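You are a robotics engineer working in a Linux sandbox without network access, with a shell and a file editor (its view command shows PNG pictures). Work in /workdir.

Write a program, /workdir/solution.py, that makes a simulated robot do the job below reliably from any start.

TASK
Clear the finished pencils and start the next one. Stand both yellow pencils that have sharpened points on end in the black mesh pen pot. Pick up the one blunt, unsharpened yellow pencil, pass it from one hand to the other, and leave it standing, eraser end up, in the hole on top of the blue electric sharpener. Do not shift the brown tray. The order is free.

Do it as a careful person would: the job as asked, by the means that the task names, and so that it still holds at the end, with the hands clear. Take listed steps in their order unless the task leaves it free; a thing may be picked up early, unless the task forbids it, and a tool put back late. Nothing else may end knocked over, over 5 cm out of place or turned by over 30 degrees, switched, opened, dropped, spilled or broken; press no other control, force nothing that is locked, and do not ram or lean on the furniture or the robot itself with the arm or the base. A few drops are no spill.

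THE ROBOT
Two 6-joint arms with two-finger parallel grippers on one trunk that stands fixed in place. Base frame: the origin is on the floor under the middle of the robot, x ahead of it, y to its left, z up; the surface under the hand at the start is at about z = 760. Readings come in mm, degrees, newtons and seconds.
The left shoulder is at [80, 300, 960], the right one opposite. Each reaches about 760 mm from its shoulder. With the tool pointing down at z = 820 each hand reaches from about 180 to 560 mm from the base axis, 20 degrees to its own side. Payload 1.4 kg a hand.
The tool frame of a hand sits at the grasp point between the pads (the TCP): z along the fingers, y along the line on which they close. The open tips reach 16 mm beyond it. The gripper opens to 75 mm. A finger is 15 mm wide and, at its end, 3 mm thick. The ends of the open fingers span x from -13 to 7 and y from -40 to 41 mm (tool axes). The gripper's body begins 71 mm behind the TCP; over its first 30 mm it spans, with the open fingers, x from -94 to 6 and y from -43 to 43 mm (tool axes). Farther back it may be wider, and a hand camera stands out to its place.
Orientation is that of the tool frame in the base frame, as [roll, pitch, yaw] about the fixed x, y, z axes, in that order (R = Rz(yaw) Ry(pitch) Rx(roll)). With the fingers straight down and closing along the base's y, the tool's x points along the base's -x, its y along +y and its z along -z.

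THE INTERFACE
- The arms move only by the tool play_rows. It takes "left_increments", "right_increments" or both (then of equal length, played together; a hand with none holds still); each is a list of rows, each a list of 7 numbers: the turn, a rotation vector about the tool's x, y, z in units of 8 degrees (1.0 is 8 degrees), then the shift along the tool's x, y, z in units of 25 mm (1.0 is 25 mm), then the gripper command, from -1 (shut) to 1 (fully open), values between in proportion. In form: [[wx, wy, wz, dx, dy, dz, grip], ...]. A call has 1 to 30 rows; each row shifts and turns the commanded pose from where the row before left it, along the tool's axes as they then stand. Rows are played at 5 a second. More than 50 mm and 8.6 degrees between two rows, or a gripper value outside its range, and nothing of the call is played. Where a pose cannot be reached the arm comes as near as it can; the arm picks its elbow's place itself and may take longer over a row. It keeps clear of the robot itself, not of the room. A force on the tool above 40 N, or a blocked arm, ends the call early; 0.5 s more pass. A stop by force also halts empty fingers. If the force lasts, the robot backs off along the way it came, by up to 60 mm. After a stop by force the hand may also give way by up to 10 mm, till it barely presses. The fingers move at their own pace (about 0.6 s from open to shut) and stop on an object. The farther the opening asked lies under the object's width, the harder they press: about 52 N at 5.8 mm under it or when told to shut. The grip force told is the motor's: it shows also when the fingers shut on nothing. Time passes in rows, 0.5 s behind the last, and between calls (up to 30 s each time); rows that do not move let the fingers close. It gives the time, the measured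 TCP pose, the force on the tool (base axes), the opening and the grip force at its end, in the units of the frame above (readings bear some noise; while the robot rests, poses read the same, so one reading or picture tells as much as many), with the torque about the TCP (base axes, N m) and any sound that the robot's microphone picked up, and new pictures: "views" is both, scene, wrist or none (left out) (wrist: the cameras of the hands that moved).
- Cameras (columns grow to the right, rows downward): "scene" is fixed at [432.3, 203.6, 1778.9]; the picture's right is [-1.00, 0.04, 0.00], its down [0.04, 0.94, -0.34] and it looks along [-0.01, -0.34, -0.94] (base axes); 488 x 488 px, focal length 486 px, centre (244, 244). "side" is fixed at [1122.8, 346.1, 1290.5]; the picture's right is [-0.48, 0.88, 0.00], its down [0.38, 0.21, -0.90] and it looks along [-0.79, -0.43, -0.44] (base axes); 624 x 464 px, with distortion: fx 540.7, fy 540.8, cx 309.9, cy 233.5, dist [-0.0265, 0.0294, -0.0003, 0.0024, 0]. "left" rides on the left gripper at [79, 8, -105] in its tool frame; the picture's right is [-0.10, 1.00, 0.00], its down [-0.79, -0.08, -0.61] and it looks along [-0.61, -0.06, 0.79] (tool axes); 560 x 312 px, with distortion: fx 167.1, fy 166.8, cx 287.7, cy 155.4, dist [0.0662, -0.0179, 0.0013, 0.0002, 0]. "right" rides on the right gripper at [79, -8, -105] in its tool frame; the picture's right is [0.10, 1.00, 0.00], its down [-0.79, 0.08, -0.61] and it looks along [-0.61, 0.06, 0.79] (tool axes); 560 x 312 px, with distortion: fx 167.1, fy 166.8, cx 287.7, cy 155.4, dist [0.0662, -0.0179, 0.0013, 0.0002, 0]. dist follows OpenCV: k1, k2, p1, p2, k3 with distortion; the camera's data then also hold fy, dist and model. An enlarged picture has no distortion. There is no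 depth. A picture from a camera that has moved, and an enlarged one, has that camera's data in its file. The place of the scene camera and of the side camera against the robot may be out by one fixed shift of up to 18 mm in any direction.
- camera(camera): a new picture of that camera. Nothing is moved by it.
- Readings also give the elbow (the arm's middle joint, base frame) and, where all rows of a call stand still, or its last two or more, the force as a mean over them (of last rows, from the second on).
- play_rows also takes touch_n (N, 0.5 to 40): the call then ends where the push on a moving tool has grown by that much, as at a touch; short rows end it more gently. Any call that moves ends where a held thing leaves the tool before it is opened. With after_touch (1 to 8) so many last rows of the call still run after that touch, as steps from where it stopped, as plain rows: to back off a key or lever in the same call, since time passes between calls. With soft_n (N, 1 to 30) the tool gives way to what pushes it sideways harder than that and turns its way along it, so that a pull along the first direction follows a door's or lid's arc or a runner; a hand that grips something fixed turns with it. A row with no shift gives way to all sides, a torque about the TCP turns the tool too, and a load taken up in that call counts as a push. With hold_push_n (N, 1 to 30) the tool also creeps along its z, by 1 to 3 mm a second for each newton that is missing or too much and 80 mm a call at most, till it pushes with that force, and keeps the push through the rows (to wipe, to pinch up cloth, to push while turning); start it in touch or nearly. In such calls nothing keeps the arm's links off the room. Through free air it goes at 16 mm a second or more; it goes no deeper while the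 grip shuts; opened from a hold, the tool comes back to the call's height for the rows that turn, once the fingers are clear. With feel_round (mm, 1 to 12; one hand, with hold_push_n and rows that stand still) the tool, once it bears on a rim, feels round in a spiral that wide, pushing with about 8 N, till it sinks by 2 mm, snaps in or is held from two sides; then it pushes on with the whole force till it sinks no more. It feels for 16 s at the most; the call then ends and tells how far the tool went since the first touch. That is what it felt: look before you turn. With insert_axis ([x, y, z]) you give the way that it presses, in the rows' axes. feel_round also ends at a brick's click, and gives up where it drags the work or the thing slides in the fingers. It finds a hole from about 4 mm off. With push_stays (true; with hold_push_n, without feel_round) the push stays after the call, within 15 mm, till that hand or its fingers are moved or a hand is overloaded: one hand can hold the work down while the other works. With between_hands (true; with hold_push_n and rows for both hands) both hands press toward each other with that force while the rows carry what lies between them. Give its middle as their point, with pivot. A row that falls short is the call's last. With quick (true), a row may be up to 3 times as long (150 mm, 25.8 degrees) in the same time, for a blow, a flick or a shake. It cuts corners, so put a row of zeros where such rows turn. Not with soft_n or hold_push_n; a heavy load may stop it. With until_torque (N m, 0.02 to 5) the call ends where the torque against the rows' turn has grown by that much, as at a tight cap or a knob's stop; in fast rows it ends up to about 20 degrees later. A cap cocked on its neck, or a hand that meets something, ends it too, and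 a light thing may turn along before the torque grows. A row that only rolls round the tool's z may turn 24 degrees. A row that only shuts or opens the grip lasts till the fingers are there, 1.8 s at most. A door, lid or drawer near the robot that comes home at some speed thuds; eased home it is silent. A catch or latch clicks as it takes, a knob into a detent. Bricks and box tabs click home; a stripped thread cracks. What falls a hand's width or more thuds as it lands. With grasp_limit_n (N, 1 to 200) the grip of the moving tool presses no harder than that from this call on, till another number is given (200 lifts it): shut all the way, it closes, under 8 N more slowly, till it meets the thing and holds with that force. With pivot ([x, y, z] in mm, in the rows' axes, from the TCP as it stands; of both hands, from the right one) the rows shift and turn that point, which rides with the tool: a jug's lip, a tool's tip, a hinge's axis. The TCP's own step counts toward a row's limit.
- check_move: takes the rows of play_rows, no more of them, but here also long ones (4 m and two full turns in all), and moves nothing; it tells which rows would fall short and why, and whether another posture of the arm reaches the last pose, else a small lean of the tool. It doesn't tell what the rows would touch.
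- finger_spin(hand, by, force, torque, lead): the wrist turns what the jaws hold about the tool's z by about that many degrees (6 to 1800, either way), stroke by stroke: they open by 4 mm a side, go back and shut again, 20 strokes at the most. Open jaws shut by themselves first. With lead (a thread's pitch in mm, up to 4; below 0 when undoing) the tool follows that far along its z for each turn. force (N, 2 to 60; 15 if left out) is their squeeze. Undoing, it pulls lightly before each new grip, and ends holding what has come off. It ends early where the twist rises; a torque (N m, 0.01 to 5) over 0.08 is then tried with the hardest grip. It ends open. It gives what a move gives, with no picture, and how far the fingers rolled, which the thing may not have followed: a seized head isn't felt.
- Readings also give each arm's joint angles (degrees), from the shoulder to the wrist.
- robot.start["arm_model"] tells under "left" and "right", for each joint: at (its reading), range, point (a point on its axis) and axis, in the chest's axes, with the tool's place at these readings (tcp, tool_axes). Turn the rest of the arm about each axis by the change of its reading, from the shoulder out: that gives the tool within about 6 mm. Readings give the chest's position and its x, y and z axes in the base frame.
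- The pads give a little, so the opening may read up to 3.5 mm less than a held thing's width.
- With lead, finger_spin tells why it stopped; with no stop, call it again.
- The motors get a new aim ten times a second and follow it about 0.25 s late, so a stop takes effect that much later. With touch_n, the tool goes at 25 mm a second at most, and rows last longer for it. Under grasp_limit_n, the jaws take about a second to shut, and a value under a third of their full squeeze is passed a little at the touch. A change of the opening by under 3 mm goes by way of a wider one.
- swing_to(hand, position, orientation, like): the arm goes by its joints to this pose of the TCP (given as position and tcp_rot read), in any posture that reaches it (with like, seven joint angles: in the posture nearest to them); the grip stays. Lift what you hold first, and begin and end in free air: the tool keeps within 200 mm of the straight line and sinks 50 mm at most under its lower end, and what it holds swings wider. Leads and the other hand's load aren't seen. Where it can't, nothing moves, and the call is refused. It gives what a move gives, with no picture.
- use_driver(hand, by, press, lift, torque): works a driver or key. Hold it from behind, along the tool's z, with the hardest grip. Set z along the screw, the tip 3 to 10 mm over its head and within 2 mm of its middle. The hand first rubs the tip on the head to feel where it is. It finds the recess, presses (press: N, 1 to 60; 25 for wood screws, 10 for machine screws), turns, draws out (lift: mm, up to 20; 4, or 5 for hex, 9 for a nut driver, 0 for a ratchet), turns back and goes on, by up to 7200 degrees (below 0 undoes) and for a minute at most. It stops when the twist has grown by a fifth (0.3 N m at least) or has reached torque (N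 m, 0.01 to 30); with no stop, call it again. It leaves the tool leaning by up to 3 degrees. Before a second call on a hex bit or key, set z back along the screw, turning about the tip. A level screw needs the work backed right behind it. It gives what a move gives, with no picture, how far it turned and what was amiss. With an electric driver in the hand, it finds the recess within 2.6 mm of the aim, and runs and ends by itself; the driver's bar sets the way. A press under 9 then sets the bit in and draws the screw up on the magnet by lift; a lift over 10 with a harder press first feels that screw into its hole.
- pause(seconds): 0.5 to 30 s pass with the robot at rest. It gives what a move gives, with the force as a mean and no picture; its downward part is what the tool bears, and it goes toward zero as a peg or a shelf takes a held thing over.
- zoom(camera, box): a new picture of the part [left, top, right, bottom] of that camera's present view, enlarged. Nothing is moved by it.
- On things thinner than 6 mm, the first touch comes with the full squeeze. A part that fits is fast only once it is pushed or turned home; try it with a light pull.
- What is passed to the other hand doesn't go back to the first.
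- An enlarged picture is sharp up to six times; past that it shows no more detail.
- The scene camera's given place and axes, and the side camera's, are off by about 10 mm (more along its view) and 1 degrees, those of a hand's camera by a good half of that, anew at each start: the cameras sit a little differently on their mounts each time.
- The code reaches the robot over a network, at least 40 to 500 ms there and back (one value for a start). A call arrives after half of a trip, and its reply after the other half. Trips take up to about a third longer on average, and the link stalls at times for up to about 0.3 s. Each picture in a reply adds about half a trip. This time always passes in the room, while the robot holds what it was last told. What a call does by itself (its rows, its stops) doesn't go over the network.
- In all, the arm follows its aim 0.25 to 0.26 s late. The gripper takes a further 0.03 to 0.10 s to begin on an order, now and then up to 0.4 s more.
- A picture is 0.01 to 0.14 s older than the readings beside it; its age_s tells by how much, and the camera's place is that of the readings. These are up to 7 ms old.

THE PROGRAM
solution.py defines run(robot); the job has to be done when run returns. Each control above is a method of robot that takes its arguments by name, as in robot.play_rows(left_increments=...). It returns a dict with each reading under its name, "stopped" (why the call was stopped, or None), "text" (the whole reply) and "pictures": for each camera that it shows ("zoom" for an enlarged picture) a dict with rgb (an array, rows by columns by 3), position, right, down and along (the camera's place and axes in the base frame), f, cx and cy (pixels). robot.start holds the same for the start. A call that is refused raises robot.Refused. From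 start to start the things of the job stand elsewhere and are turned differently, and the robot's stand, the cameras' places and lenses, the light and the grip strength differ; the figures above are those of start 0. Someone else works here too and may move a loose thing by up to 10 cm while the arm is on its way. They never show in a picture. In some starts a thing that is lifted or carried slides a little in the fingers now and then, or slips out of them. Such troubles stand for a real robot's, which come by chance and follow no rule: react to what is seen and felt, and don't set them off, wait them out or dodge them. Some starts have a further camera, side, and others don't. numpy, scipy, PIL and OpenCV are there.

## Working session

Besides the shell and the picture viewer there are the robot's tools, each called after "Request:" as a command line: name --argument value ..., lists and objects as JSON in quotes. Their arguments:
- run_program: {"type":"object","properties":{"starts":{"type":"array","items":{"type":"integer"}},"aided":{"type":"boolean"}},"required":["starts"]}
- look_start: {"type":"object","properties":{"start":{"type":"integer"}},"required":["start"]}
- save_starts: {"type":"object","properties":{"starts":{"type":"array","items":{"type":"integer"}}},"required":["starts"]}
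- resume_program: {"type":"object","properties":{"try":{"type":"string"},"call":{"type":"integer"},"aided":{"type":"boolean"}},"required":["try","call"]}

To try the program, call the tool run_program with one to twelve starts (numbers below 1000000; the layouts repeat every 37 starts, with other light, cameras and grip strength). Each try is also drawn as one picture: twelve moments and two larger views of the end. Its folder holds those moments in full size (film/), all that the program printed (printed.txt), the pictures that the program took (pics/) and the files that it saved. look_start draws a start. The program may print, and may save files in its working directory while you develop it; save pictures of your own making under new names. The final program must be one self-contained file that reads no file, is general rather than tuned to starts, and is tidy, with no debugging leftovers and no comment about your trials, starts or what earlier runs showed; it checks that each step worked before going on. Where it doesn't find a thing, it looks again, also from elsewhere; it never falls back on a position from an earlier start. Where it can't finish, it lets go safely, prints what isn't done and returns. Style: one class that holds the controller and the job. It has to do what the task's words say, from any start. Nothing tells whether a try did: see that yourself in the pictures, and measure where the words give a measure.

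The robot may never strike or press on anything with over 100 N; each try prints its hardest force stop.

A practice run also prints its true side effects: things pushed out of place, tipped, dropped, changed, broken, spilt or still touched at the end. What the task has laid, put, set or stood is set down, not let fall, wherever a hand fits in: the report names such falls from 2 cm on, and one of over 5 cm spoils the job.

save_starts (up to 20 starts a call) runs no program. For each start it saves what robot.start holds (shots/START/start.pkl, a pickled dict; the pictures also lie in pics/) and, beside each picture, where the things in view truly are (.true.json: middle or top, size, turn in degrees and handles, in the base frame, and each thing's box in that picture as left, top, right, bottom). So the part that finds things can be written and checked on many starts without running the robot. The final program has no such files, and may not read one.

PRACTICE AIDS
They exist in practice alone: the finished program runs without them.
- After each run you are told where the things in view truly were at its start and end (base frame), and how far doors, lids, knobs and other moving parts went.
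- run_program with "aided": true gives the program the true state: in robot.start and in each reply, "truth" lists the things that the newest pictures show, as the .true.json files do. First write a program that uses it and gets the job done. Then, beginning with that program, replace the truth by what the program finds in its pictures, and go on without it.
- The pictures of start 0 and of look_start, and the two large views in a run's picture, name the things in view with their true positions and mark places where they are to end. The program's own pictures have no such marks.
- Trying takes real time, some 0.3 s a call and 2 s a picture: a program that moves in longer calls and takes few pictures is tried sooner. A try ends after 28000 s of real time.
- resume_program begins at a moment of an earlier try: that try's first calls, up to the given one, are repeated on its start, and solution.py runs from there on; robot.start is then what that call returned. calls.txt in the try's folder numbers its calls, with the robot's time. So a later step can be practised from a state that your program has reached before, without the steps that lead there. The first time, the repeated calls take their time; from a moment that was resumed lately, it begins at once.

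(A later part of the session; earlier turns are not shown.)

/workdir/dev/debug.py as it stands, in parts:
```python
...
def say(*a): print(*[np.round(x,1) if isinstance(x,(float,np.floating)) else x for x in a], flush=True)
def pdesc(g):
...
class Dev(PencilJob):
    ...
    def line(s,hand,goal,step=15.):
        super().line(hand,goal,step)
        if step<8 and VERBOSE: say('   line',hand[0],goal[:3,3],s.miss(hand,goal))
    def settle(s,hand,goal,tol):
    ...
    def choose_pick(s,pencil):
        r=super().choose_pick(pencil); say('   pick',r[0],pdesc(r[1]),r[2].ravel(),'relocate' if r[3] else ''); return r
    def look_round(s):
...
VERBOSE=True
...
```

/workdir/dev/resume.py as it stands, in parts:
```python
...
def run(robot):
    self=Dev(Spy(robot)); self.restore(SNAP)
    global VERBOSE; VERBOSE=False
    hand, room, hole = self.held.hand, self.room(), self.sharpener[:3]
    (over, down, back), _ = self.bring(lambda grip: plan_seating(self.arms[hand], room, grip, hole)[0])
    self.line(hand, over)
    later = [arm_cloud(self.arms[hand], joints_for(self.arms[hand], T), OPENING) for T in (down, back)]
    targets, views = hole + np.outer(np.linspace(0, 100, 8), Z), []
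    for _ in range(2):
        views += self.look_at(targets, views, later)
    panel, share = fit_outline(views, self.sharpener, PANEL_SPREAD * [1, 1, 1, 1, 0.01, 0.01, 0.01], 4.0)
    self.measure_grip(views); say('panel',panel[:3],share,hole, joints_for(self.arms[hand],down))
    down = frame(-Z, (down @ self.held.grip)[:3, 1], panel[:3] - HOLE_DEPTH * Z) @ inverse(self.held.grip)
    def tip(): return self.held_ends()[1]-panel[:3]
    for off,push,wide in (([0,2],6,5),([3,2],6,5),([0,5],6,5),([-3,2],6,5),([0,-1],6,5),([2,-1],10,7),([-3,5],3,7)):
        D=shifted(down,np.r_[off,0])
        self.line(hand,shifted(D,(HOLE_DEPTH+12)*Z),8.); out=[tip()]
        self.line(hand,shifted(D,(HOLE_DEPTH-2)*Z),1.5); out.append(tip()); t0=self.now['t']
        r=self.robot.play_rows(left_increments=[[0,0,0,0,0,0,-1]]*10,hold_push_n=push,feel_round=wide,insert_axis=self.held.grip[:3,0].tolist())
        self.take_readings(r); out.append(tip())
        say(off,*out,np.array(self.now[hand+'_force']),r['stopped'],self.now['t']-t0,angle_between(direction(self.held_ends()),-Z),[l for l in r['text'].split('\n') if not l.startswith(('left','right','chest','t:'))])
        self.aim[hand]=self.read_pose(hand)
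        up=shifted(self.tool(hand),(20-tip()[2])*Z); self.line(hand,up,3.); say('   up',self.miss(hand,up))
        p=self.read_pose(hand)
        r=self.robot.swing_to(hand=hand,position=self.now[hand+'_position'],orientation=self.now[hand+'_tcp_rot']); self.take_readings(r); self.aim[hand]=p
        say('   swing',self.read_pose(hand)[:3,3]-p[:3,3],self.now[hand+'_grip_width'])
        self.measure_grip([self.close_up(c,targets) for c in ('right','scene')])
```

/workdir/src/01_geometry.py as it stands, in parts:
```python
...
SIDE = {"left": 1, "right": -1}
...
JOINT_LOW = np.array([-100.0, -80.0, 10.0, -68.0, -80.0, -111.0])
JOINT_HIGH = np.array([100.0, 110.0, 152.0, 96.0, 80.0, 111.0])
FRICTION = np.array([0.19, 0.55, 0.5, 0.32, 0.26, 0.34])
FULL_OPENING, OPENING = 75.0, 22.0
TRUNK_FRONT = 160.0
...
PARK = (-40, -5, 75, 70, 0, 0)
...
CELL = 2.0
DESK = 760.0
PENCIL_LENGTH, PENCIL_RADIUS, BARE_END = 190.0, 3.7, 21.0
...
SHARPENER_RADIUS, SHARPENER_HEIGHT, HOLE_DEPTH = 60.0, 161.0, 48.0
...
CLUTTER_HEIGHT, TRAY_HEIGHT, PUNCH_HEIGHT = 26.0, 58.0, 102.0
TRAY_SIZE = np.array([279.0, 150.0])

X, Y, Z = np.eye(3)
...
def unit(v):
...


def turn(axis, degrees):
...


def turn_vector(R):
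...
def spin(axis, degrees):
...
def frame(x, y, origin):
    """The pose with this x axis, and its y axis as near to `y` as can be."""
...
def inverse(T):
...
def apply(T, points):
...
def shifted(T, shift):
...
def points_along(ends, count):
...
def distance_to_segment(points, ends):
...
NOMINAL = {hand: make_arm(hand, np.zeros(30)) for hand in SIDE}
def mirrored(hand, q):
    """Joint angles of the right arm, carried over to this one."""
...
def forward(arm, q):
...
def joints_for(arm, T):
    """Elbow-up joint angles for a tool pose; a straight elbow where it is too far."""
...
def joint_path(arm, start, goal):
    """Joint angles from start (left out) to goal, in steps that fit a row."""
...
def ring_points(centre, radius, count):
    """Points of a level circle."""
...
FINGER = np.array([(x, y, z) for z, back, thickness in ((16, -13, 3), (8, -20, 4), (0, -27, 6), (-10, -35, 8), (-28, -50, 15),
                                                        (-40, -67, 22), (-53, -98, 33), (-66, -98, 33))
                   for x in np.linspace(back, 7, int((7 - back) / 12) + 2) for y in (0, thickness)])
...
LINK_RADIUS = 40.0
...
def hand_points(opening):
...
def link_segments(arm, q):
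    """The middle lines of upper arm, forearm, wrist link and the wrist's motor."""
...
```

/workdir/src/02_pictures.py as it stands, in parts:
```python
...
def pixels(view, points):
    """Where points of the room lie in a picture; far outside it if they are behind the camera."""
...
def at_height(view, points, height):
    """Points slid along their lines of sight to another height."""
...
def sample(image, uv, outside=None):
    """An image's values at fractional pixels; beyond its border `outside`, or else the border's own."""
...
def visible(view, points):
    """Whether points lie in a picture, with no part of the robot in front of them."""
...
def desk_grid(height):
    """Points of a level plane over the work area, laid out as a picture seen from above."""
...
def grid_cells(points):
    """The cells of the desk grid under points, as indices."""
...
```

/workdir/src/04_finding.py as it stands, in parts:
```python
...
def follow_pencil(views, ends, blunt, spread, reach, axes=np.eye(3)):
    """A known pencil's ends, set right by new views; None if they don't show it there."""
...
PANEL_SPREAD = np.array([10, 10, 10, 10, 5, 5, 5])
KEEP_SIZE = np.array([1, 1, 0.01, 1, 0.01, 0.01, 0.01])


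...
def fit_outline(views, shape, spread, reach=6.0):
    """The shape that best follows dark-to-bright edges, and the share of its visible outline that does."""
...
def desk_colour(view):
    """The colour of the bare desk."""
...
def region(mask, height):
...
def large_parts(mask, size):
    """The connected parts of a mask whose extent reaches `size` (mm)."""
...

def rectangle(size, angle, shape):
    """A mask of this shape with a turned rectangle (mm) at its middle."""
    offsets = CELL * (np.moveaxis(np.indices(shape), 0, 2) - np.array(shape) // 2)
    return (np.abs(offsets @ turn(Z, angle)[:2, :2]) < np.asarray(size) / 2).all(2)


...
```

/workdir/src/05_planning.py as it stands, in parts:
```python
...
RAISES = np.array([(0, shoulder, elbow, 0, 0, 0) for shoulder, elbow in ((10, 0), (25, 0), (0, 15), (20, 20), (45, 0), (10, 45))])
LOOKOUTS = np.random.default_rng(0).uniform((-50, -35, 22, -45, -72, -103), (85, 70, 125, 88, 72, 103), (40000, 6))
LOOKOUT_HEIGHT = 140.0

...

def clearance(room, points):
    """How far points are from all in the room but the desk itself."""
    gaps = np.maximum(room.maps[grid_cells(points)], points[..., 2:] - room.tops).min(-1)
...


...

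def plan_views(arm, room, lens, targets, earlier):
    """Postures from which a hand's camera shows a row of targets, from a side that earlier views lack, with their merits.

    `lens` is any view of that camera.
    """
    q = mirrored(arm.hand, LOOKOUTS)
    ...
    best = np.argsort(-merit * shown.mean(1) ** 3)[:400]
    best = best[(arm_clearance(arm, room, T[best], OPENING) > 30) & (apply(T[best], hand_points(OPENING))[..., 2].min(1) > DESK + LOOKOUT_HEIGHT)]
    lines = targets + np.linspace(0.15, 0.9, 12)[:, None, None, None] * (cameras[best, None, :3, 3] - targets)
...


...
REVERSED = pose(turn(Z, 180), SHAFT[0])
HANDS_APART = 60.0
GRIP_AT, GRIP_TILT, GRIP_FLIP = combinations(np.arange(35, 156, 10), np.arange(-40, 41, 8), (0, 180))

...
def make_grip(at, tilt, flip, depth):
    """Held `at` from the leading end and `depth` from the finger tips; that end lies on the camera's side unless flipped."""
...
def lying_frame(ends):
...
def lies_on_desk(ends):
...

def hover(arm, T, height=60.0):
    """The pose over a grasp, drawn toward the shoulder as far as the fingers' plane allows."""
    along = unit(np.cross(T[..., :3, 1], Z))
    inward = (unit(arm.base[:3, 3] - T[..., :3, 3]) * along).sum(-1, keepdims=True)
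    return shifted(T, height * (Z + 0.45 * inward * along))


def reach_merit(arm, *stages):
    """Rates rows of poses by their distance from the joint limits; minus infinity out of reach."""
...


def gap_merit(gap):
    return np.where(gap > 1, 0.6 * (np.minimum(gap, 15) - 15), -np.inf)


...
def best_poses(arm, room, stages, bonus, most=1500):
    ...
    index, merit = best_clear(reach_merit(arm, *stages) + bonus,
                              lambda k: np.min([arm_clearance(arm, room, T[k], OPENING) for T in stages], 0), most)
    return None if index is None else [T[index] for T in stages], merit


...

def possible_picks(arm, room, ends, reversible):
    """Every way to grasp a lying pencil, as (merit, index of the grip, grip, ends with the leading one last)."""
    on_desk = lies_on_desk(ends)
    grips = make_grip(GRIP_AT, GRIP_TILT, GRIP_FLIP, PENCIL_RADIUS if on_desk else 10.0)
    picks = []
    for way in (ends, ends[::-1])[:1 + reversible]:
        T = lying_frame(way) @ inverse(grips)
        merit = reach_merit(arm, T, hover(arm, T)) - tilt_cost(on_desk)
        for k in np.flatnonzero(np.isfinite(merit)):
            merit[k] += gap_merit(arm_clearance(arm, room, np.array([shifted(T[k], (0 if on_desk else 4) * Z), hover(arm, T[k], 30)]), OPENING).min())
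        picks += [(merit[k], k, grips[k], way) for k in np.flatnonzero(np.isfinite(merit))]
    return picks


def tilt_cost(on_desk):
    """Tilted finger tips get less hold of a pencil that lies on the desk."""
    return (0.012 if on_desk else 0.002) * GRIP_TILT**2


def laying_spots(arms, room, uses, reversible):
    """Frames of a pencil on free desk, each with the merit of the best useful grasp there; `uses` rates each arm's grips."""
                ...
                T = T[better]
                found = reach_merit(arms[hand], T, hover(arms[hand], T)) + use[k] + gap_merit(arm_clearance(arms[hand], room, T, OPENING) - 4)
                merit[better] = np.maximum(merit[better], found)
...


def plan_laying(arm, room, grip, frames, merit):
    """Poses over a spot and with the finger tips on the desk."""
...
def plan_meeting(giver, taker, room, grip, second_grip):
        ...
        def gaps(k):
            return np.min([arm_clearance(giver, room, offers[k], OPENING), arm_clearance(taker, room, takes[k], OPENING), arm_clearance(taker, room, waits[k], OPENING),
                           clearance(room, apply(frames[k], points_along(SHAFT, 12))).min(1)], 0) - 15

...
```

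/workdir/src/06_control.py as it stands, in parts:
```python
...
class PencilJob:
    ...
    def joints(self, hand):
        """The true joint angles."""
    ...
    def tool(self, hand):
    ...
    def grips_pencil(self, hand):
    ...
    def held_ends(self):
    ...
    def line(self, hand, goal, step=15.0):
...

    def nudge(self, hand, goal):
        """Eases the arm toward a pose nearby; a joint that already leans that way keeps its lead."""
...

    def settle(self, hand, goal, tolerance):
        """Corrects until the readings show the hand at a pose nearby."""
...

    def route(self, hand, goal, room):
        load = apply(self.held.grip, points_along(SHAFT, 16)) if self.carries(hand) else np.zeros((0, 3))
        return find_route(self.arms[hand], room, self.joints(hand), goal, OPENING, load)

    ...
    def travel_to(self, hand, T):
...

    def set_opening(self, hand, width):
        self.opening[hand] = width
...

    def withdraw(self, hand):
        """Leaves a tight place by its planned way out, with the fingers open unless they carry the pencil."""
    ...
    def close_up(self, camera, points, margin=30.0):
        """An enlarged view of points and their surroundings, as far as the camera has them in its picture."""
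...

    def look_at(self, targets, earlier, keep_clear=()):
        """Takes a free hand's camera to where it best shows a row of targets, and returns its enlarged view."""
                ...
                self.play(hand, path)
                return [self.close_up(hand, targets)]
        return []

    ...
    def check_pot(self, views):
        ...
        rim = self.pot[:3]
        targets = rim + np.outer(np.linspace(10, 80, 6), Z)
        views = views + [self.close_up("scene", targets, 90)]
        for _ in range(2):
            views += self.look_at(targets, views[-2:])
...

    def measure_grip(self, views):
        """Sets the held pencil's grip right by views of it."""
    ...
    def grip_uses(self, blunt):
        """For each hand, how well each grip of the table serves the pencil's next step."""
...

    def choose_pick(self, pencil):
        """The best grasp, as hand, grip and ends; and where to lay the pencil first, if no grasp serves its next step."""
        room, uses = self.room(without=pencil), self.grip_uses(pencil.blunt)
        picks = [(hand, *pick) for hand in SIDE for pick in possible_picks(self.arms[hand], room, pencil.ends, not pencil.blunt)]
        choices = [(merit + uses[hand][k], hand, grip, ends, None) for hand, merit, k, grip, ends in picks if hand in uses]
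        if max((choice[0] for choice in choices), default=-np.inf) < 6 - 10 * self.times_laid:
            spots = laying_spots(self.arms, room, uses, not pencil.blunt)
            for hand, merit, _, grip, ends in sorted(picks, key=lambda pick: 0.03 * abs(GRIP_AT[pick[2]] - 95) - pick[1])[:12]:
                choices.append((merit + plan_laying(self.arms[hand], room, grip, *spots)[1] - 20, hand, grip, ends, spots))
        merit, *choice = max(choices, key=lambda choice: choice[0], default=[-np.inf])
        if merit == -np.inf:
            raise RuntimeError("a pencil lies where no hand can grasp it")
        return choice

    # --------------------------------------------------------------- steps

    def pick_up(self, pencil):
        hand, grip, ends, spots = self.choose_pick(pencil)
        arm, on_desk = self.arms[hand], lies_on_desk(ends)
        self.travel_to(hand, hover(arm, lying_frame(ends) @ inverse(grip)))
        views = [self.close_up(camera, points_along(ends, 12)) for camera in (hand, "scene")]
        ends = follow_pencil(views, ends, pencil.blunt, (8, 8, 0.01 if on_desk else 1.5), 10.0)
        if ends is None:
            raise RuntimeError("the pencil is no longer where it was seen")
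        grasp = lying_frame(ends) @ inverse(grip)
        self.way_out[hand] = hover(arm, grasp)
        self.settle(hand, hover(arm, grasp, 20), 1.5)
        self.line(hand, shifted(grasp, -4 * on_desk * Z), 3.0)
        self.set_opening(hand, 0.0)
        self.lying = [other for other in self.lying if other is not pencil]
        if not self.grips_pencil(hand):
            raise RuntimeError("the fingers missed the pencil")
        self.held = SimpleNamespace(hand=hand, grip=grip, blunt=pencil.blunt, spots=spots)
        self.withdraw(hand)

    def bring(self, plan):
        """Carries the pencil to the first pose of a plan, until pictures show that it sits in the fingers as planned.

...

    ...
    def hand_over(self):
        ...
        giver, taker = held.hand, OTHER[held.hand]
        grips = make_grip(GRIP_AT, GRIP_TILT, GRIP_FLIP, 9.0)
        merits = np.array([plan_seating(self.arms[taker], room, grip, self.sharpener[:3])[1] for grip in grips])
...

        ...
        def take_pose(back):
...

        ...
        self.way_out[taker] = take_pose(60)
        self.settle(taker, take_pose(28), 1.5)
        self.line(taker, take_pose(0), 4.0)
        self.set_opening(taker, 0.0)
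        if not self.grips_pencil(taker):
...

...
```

View /workdir/view/a.png

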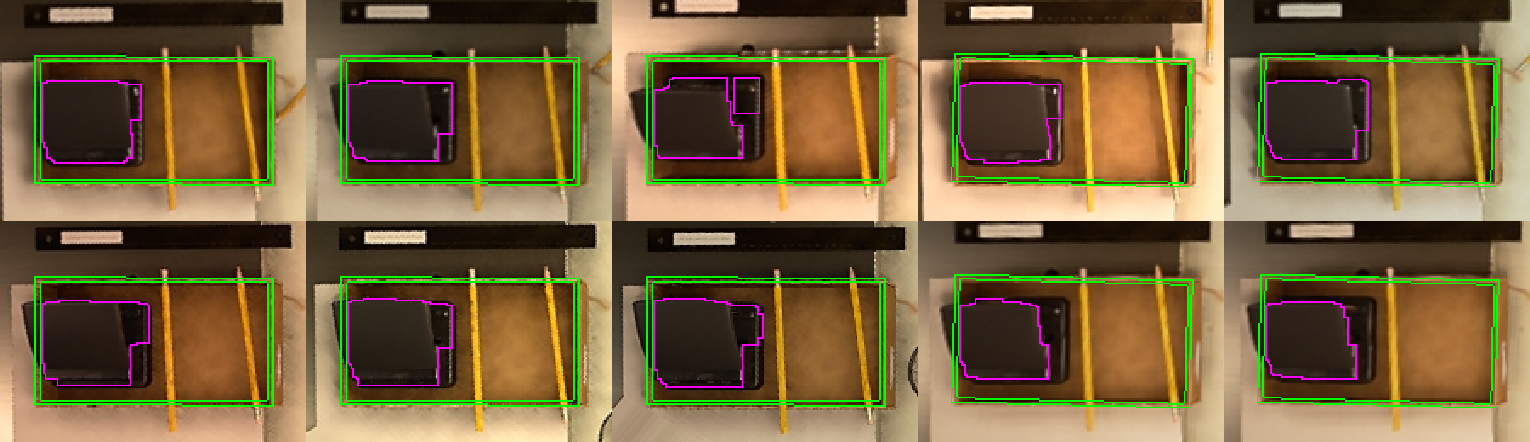

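View /workdir/view/b.png

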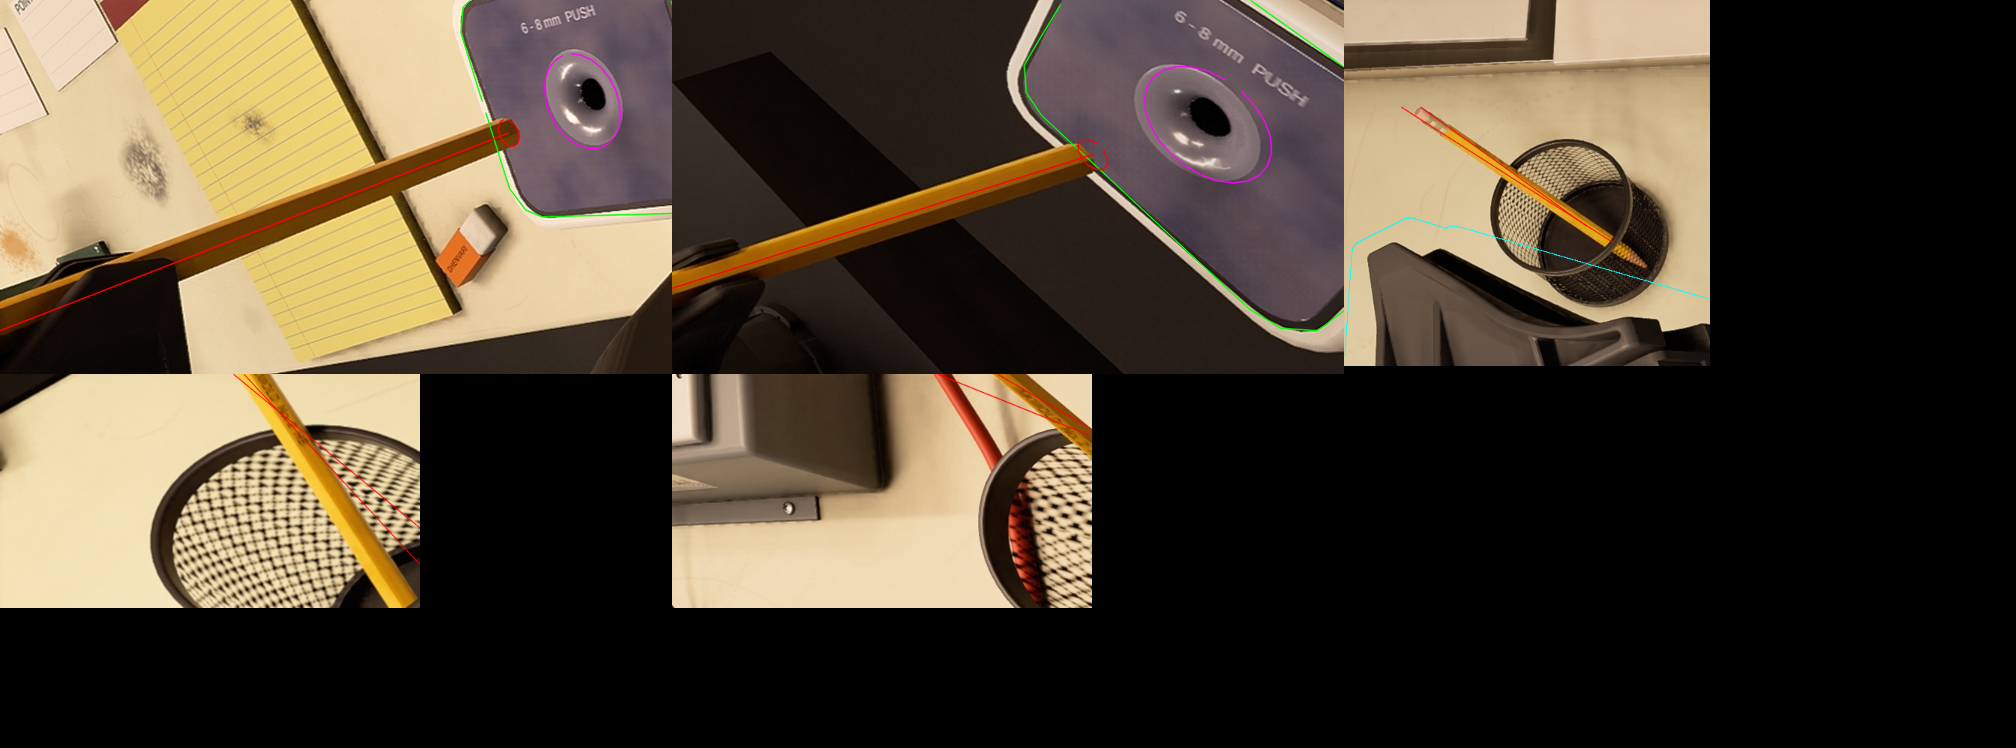

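```bash
cd /workdir; python3 - <<'EOF'
p='/workdir/src/04_finding.py'; s=open(p).read()
a=s.index("def rectangle(")
s=s[:a]+'''def rectangle(middle, angle, size):
    """The cells of the desk grid that a turned rectangle covers."""
    return (np.abs((desk_grid(0) - middle) @ turn(Z, angle)[:, :2]) < np.asarray(size) / 2).all(2)


def best_rectangle(image, size, angles, border):
    """The middle and angle of the rectangle that has most of an image inside, and least in a border round it."""
    offsets, matches = CELL * (np.moveaxis(np.indices((181, 181)), 0, 2) - 90), []
    for angle in angles:
        outside = (np.abs(offsets @ turn(Z, angle)[:2, :2]) - np.asarray(size) / 2).max(2)
        match = cv2.filter2D(np.float32(image), -1, np.float32(2 * (outside < 0) - (outside < border)))
        matches.append((match.max(), match.argmax(), angle))
    _, cell, angle = max(matches)
    return desk_grid(0).reshape(-1, 3)[cell], angle


def fixed_obstacles(view, pencils):
    """Whatever is neither bare desk nor a pencil, the brown tray's walls, and the dark punch in the tray."""
    def colours(height):
        r, g, b = np.moveaxis(sample(view.rgb, pixels(view, desk_grid(height))) / desk_colour(view), 2, 0) + 0.04
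        covered = np.any([r < 0] + [distance_to_segment(desk_grid(height), at_height(view, ends, DESK + height)) < 9 for ends in pencils], 0)
        return r, g, covered, (b < 0.62 * r) & (g > 0.48 * r) & (g < 0.9 * r) & ~covered

    r, g, covered, brown_below = colours(0.8 * CLUTTER_HEIGHT)
    thin = g < 0.7 * cv2.morphologyEx(g, cv2.MORPH_CLOSE, np.ones((5, 5)))
    clutter = large_parts(((g < 0.5) | (g < 0.7 * r) | thin) & ~covered, 30) | ~visible(view, desk_grid(0))
    r, g, covered, brown = colours(TRAY_HEIGHT)
    middle, angle = best_rectangle(brown & brown_below, TRAY_SIZE, np.arange(0, 180, 1.5), 12)
    tray, inner = (rectangle(middle, angle, TRAY_SIZE + more) for more in (2, -12))
    punch = rectangle(*best_rectangle(np.where(inner, ~brown & ~covered, -1), PUNCH_SIZE, [angle], 0), PUNCH_SIZE)
    return [region(clutter | tray, CLUTTER_HEIGHT), region(tray & ~inner, TRAY_HEIGHT), region(punch, PUNCH_HEIGHT)]

'''
s=s.replace("KEEP_SIZE = np.array([1, 1, 0.01, 1, 0.01, 0.01, 0.01])","KEEP_SIZE = np.array([1, 1, 0.01, 1, 0.01, 0.01, 0.01])\nSHIFT_ONLY = np.array([10, 10, 3, 0.5, 0.02, 0.02, 0.02])")
open(p,'w').write(s)
p='/workdir/src/01_geometry.py'; s=open(p).read()
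s=s.replace("TRAY_SIZE = np.array([279.0, 150.0])\n","TRAY_SIZE, PUNCH_SIZE = np.array([279.0, 150.0]), np.array([115.0, 105.0])\n")
s=s.replace("FULL_OPENING, OPENING = 75.0, 22.0","FULL_OPENING, OPENING = 75.0, 20.0")
open(p,'w').write(s)

p='/workdir/src/05_planning.py'; s=open(p).read()
a=s.index("def clearance(room"); b=s.index("def plan_views")
s=s[:a]+'''def clearances(room, points):
    """How far points are from each obstacle, from the trunk, and from the clouds."""
    cloud = np.minimum(room.cloud.query(points, distance_upper_bound=80)[0], 80) - 6
    return np.concatenate([np.maximum(room.maps[grid_cells(points)], points[..., 2:] - room.tops),
                           points[..., :1] - TRUNK_FRONT, cloud[..., None]], -1)


def clearance(room, points):
    return clearances(room, points).min(-1)


def arm_clearances(arm, room, T, opening):
    """The clearances of hand and links at each pose, and last that from the desk, which only the fingers may touch."""
    points = apply(T, hand_points(opening))
    links = points_along(link_segments(arm, joints_for(arm, T))[..., 1:, :, :], 4)
    links = np.maximum(links, [TRUNK_FRONT + 100, -np.inf, 0])
    gaps = np.minimum(clearances(room, points).min(-2), clearances(room, links).min((-2, -3)) - LINK_RADIUS)
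    return np.concatenate([gaps, points[..., 2 * len(FINGER):, 2:].min(-2) - DESK - 4], -1)


def arm_clearance(arm, room, T, opening=OPENING):
    return arm_clearances(arm, room, T, opening).min(-1)


def find_route(arm, room, start, goal, load):
    """Joint angles from start to goal, by way of raised postures if need be, that keep arm and load (tool frame) clear.

    A stretch may come as near to an obstacle as start or goal are, if it begins or ends there.
    """
    def gaps(q):
        T = forward(arm, q)
        points = apply(T, np.vstack([FINGER, load]))
        return np.minimum(arm_clearances(arm, room, T, OPENING), np.dstack([clearances(room, points), points[..., 2] - DESK]).min(1))

    park = mirrored(arm.hand, PARK)
    stops = [park] + [stop for q in (start, goal) for stop in (*(q - RAISES), np.r_[q[0], park[1:]], np.r_[q[0], park[1:3], q[3:]])]
    nodes = np.vstack([start, goal, np.clip(stops, JOINT_LOW + 8, JOINT_HIGH - 8)])
    needed = np.minimum(gaps(nodes) - 3, ROUTE_MARGIN)
    needed[2:] = ROUTE_MARGIN
    cost, checked = np.abs(nodes[:, None] - nodes).max(-1) + 15, set()
    while (before := dijkstra(cost, indices=1, return_predecessors=True)[1])[0] >= 0:
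        route = [0]
        while route[-1] != 1:
            route.append(before[route[-1]])
        for a, b in zip(route, route[1:]):
            if (a, b) not in checked and (gaps(joint_path(arm, nodes[a], nodes[b])) < np.minimum(needed[a], needed[b])).any():
                cost[a, b] = cost[b, a] = 0
                break
            checked.add((a, b))
        else:
            return np.vstack([joint_path(arm, nodes[a], nodes[b]) for a, b in zip(route, route[1:])])
    return None


'''+s[b:]
s=s.replace("LOOKOUT_HEIGHT = 140.0","LOOKOUT_HEIGHT, ROUTE_MARGIN = 140.0, 28.0")
s=s.replace("(arm_clearance(arm, room, T[best], OPENING) > 30)","(arm_clearance(arm, room, T[best]) > ROUTE_MARGIN + 5)")
s=s.replace("T[k], OPENING) for","T[k]) for").replace("T, OPENING) - 4","T) - 4").replace("offers[k], OPENING)","offers[k])").replace("takes[k], OPENING)","takes[k])").replace("waits[k], OPENING)","waits[k])")
s=s.replace("return np.where(gap > 1, 0.6 * (np.minimum(gap, 15) - 15), -np.inf)","return np.where(gap > 1, 0.6 * (np.minimum(gap, 15) - 15) + 0.08 * (np.minimum(gap, 35) - 35), -np.inf)")
a=s.index("def hover("); b=s.index("def reach_merit")
s=s[:a]+'''def hover(arm, T, height=60.0):
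    """The pose over a grasp, within the fingers' plane, and drawn toward the shoulder."""
    along = unit(np.cross(T[..., :3, 1], Z))
    inward = (unit(arm.base[:3, 3] - T[..., :3, 3]) * along).sum(-1, keepdims=True)
    return shifted(T, height * (np.cross(along, T[..., :3, 1]) + 0.3 * inward * along))


'''+s[b:]
a=s.index("def possible_picks("); b=s.index("def tilt_cost")
s=s[:a]+'''def possible_picks(arm, room, ends, reversible):
    """Every way to grasp a lying pencil: merit, grip (and its index), roll about the pencil, ends with the leading one last."""
    on_desk = lies_on_desk(ends)
    grips = make_grip(GRIP_AT, GRIP_TILT, GRIP_FLIP, PENCIL_RADIUS if on_desk else GRIP_DEPTH)
    picks = []
    for way, roll in product((ends, ends[::-1])[:1 + reversible], (0,) if on_desk else (0, -14, 14)):
        T = lying_frame(way) @ spin(X, roll) @ inverse(grips)
        merit = reach_merit(arm, T, hover(arm, T)) - tilt_cost(on_desk) - 0.1 * abs(roll)
        k = np.flatnonzero(np.isfinite(merit))
        if len(k):
            merit[k] += gap_merit(np.min([arm_clearance(arm, room, hover(arm, T[k], height)) for height in (0, 30)], 0))
        picks += [SimpleNamespace(hand=arm.hand, merit=merit[k], index=k, grip=grips[k], roll=spin(X, roll), ends=way)
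                  for k in np.flatnonzero(np.isfinite(merit))]
    return picks


'''+s[b:]
s=s.replace("HANDS_APART = 60.0\n","HANDS_APART, GRIP_DEPTH = 60.0, 9.0\n")
open(p,'w').write(s)

p='/workdir/src/06_control.py'; s=open(p).read()
a=s.index("    def nudge(self"); b=s.index("    def route(self")
s=s[:a]+'''    def glide(self, hand, goal, way, step):
        """Steps to a pose along a direction, adding each miss to the aim; False if the hand gets stuck before it.

        The arm is soft, so a few steps against something press on it only lightly.
        """
        left = [(goal - self.tool(hand))[:3, 3] @ way]
        while left[-1] > 0.5:
            if len(left) > 5 and left[-6] - left[-1] < step or len(left) > 60:
                return False
            miss = joints_for(self.arms[hand], shifted(goal, -max(left[-1] - step, 0) * way)) - self.joints(hand)
            aim = joints_for(NOMINAL[hand], self.aim[hand])
            self.send(hand, list(forward(NOMINAL[hand], aim + np.outer([0.4, 0.8], miss))))
            left.append((goal - self.tool(hand))[:3, 3] @ way)
        return True

'''+s[b:]
s=s.replace("self.joints(hand), goal, OPENING, load)","self.joints(hand), goal, load)")
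s=s.replace("def look_at(self, targets, earlier, keep_clear=()):","def look_at(self, targets, earlier, keep_clear=(), margin=30.0):")
s=s.replace("return [self.close_up(hand, targets)]","return [self.close_up(hand, targets, margin)]")
s=s.replace('''        targets = rim + np.outer(np.linspace(10, 80, 6), Z)
        views = views + [self.close_up("scene", targets, 90)]
''','''        targets = np.vstack([rim, ring_points(rim + 50 * Z, 75, 8), rim + 80 * Z])
        views = views + [self.close_up("scene", targets)]
''')
a=s.index("    def choose_pick(self"); b=s.index("    def bring(self")
s=s[:a]+'''    def choose_pick(self, pencil):
        """The best grasp; and the spots where the pencil may be laid first, if no grasp serves its next step well."""
        room, uses = self.room(without=pencil), self.grip_uses(pencil.blunt)
        picks = [pick for hand in SIDE for pick in possible_picks(self.arms[hand], room, pencil.ends, not pencil.blunt)]
        choices = [(pick.merit + uses[pick.hand][pick.index], pick, None) for pick in picks if pick.hand in uses]
        if max((choice[0] for choice in choices), default=-np.inf) < 4 - 10 * self.times_laid:
            spots = laying_spots(self.arms, room, uses, not pencil.blunt)
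            for pick in sorted(picks, key=lambda pick: 0.03 * abs(GRIP_AT[pick.index] - 95) - pick.merit)[:12]:
                choices.append((pick.merit + plan_laying(self.arms[pick.hand], room, pick.grip, *spots)[1] - 22, pick, spots))
        merit, *choice = max(choices, key=lambda choice: choice[0], default=[-np.inf])
        if merit == -np.inf:
            raise RuntimeError("a pencil lies where no hand can grasp it")
        return choice

    # --------------------------------------------------------------- steps

    def pick_up(self, pencil):
        pick, spots = self.choose_pick(pencil)
        hand, arm, on_desk = pick.hand, self.arms[pick.hand], lies_on_desk(pencil.ends)
        self.travel_to(hand, hover(arm, lying_frame(pick.ends) @ pick.roll @ inverse(pick.grip)))
        views = [self.close_up(camera, points_along(pick.ends, 12)) for camera in (hand, "scene")]
        ends = follow_pencil(views, pick.ends, pencil.blunt, (8, 8, 0.01 if on_desk else 1.0), 10.0)
        if ends is None:
            raise RuntimeError("the pencil is no longer where it was seen")
        grasp = lying_frame(ends) @ pick.roll @ inverse(pick.grip)
        way = unit((grasp - hover(arm, grasp))[:3, 3])
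        self.way_out[hand] = hover(arm, grasp)
        self.line(hand, hover(arm, grasp, 24), 8.0)
        self.glide(hand, shifted(grasp, 4 * on_desk * way), way, 2.5)
        self.set_opening(hand, 0.0)
        self.lying = [other for other in self.lying if other is not pencil]
        if not self.grips_pencil(hand):
            raise RuntimeError("the fingers missed the pencil")
        self.held = SimpleNamespace(hand=hand, grip=pick.grip, blunt=pencil.blunt, spots=spots)
        self.withdraw(hand)

'''+s[b:]
s=s.replace('''        self.settle(taker, take_pose(28), 1.5)
        self.line(taker, take_pose(0), 4.0)
''','''        self.line(taker, take_pose(28), 8.0)
        self.glide(taker, take_pose(0), take_pose(0)[:3, 2], 3.0)
''')
s=s.replace("grips = make_grip(GRIP_AT, GRIP_TILT, GRIP_FLIP, 9.0)","grips = make_grip(GRIP_AT, GRIP_TILT, GRIP_FLIP, GRIP_DEPTH)")
open(p,'w').write(s)
p='/workdir/dev/debug.py'; s=open(p).read()
a=s.index("    def settle("); b=s.index("    def set_opening")
s=s[:a]+'''    def glide(s,hand,goal,way,step):
        n=s.robot.n; r=super().glide(hand,goal,way,step)
        if VERBOSE: say('   glide',hand[0],r,s.robot.n-n,s.miss(hand,goal))
        return r
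'''+s[b:]
s=s.replace("say('   pick',r[0],pdesc(r[1]),r[2].ravel(),'relocate' if r[3] else '')","p=r[0]; say('   pick',p.hand,pdesc(p.grip),'roll',turn_vector(p.roll[:3,:3])[0],'merit',p.merit,p.ends[1].round(),'relocate' if r[1] else '')")
s=s.replace("if step<8 and VERBOSE","if step<7 and VERBOSE")
open(p,'w').write(s)
s=open('dev/resume.py').read()
a=s.index("    targets, views")
s=s[:a]+'''    self.line(hand, shifted(down,(HOLE_DEPTH+14)*Z),8.)
    targets, views = np.vstack([hole,ring_points(hole,45,6),hole + np.outer(np.linspace(20, 90, 5), Z)]), []
    for _ in range(2):
        views += self.look_at(targets, views, later, 15)
    panel, share = fit_outline(views, self.sharpener, SHIFT_ONLY, 3.0)
    self.measure_grip(views); say('panel',panel[:4],share,hole, joints_for(self.arms[hand],down))
    down = frame(-Z, (down @ self.held.grip)[:3, 1], panel[:3] - HOLE_DEPTH * Z) @ inverse(self.held.grip)
    def tip(): return self.held_ends()[1]-panel[:3]
    send=self.send; out=[]
    def spy(*a): send(*a); out.append(tip())
    self.send=spy
    for off in ([0,0],[0,0],[1.2,0],[0,1.2],[-1.2,0],[0,-1.2],[2.4,0],[0,2.4],[-2.4,0],[0,-2.4]):
        D=shifted(down,np.r_[off,0])
        self.line(hand,shifted(self.tool(hand),(26-tip()[2])*Z),4.)
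        self.line(hand,shifted(D,(HOLE_DEPTH+16)*Z),3.); out.clear()
        r=self.glide(hand,shifted(D,(HOLE_DEPTH-8)*Z),-Z,1.8)
        o=np.array(out)-np.r_[off,0]; near=o[(o[:,2]>-2)&(o[:,2]<5)]
        say(off,r,len(o),near.T.round(1).tolist(),o[-1],np.array(self.now[hand+'_force']))
'''
open('dev/resume.py','w').write(s)
EOF
export OMP_NUM_THREADS=1; python3 tools/t7.py; ./build.sh dev/debug.py dev/resume.py
```

```text
4.0 4.1 4.2 4.3 4.3 4.3 4.4 4.5 4.6 4.6 1727 solution.py
```

View /workdir/view/a.png

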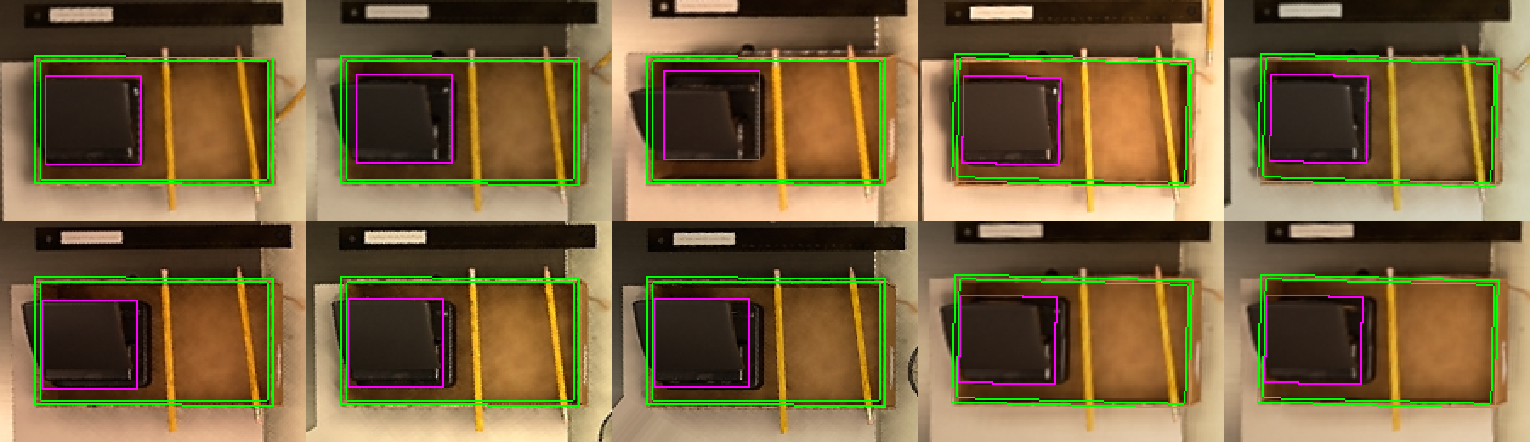

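Request:
resume_program --try "007_start0" --call 189

```text
start 0: the program ran to its end; ended at 651 s after 182 calls; force stops 0; side effects: tray pencil is still touched; picture: runs/012_start0/film.png
truly, at the start (base frame, mm): sharpened pencil middle [364.0, -19.0, 764.0], turned 146.0 degrees; pen pot top [728.0, -79.0, 764.0], turned 29.0 degrees; sharpened pencil middle [534.0, -202.0, 820.0], turned -173.0 degrees; unsharpened pencil middle [544.0, -295.0, 821.0], turned 2.0 degrees; electric sharpener hole top [423.0, 141.0, 872.0], turned -96.0 degrees; steel ruler middle [403.0, -321.0, 780.0], turned -90.0 degrees; shavings bin middle [410.0, 153.0, 859.0], turned -96.0 degrees; hole punch lever middle [525.0, -388.0, 846.0], turned to -0.0 degrees (shut 0.0, open 16.0); sharpener rotor middle [423.0, 141.0, 874.0], turned to -0.0 degrees (shut 0.0, open 360.0); pencil tray middle [535.0, -312.0, 802.0], turned -90.0 degrees; sharpener lead middle [498.0, 222.0, 771.0]; electric pencil sharpener middle [423.0, 141.0, 840.0], turned -96.0 degrees; hole punch middle [535.0, -388.0, 807.0], turned -90.0 degrees; eraser middle [360.0, 440.0, 766.0], turned -65.0 degrees; small barrel plug middle [414.0, 87.0, 781.0], turned -6.0 degrees; square work board middle [611.0, -351.0, 782.0], turned -89.0 degrees
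truly, at the end (base frame, mm): sharpened pencil middle [745.0, -89.0, 841.0], turned 154.0 degrees; pen pot top [728.0, -79.0, 764.0], turned 29.0 degrees; sharpened pencil middle [748.0, -67.0, 844.0], turned 175.0 degrees; unsharpened pencil middle [423.0, 141.0, 1006.0], turned -84.0 degrees; electric sharpener hole top [423.0, 141.0, 872.0], turned -96.0 degrees; shavings bin middle [409.0, 153.0, 859.0], turned -96.0 degrees; electric pencil sharpener middle [423.0, 141.0, 840.0], turned -96.0 degrees; small barrel plug middle [414.0, 87.0, 781.0], turned -6.0 degrees; sharpener lead middle [498.0, 222.0, 771.0]; extension cord middle [484.0, 131.0, 710.0]; eraser middle [360.0, 440.0, 766.0], turned -65.0 degrees; marker pen middle [600.0, 400.0, 769.0], turned -10.0 degrees; pen pot middle [728.0, -79.0, 809.0], turned 29.0 degrees; steel ruler middle [403.0, -321.0, 780.0], turned -90.0 degrees; pencil tray middle [534.0, -317.0, 802.0], turned -90.0 degrees
truly, parts that move: hole punch lever turns from 0 (shut) to 16 (open) degrees: -0 at the start, -0 to -0 on the way, -0 at the end; sharpener rotor turns from 0 (shut) to 360 (open) degrees: -0 at the start, -0 to -0 on the way, -0 at the end
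   grip [82, 83] at95.0 ang16.0 y[0. 0.] dep1.4 -> at96.8 ang15.9 y[-0.8 -0.6] dep0.4
   grip [84, 85] at96.8 ang15.9 y[-0.8 -0.6] dep0.4 -> at93.9 ang15.0 y[-1.8 -0.6] dep2.4
panel [431.9 141.  922.   84. ] 0.9 [432.7 140.9 921. ] [-17.9  -9.5 135.6 -18.6  11.8   2.6]
[0, 0] True 13 [[0.7, 0.4, -0.3, -0.4, -0.1], [0.3, 0.5, 0.1, -0.3, -0.2], [2.9, 1.4, -0.6, -1.0, -1.8]] [-0.1 -0.3 -7.8] [0.3 0.8 2.7]
[0, 0] True 13 [[-0.8, 0.3, 0.2, 0.5, 0.6], [-2.4, -1.5, 0.6, 0.2, 0.9], [4.1, 4.1, 1.5, 0.7, -0.4]] [ 0.2 -0.3 -7.5] [-0.2 -1.1  0.9]
[1.2, 0] True 12 [[-0.0, -0.1, -0.4, 0.1, 1.0], [0.4, -0.8, -0.5, 0.5, 0.7], [4.3, 2.4, 1.3, -1.0, -1.1]] [-0.8 -0.1 -7.6] [-1.2 -1.5 -0.5]
[0, 1.2] True 15 [[1.1, 1.0, -0.9, 0.1, 0.9], [-0.4, 1.2, -0.3, -0.8, 0.7], [4.2, 3.2, 0.5, 0.6, -0.7]] [-0.3 -0.3 -8.2] [-0.4  0.2  1.8]
[-1.2, 0] True 17 [[0.3, -0.0, -0.0, 0.7, 0.0], [-0.3, -0.5, -0.7, 0.8, 0.0], [4.8, 2.5, 1.6, 0.2, -1.5]] [ 0.3 -0.5 -8.3] [-1.5  0.7  1.2]
[0, -1.2] True 14 [[0.7, -0.2, 0.0, -0.4, 0.1], [-0.2, -2.3, -0.9, 0.5, -0.0], [4.6, 4.3, 2.3, 0.0, -0.8]] [-0.2  1.3 -8.2] [-0.1 -1.2 -0.2]
[2.4, 0] False 13 [[-0.5, -0.5, 0.7, 0.2, -0.0], [1.3, 1.3, -0.5, -1.0, -0.7], [2.9, 2.6, 2.0, 0.5, -1.7]] [-0.  -0.7 -3.1] [-2.1 -0.3  1. ]
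[0, 2.4] True 23 [[-1.2, -0.9, -0.6, 0.1], [-0.3, -0.6, -0.8, -0.8], [2.5, 1.7, 0.2, -1.6]] [ 1.3  0.2 -7.5] [ 2.2 -0.6  2. ]
[-2.4, 0] False 16 [[0.3, -0.8, 0.3, 0.2, 0.1, 0.9, 1.2], [0.4, -1.1, 1.3, -0.7, -0.4, 0.8, 1.2], [4.4, 2.2, 1.7, 0.8, 0.2, -1.6, -1.9]] [ 1.3 -0.2 -4.1] [ 3.2 -1.3  0.6]
[0, -2.4] True 13 [[-0.4, -0.6, -0.0, 1.3, 0.3], [-0.8, -0.8, -0.0, 0.2, 0.3], [3.4, 2.6, 0.9, 0.5, -1.4]] [ 0.2  1.  -9.1] [-1.1  1.5  0.4]
```

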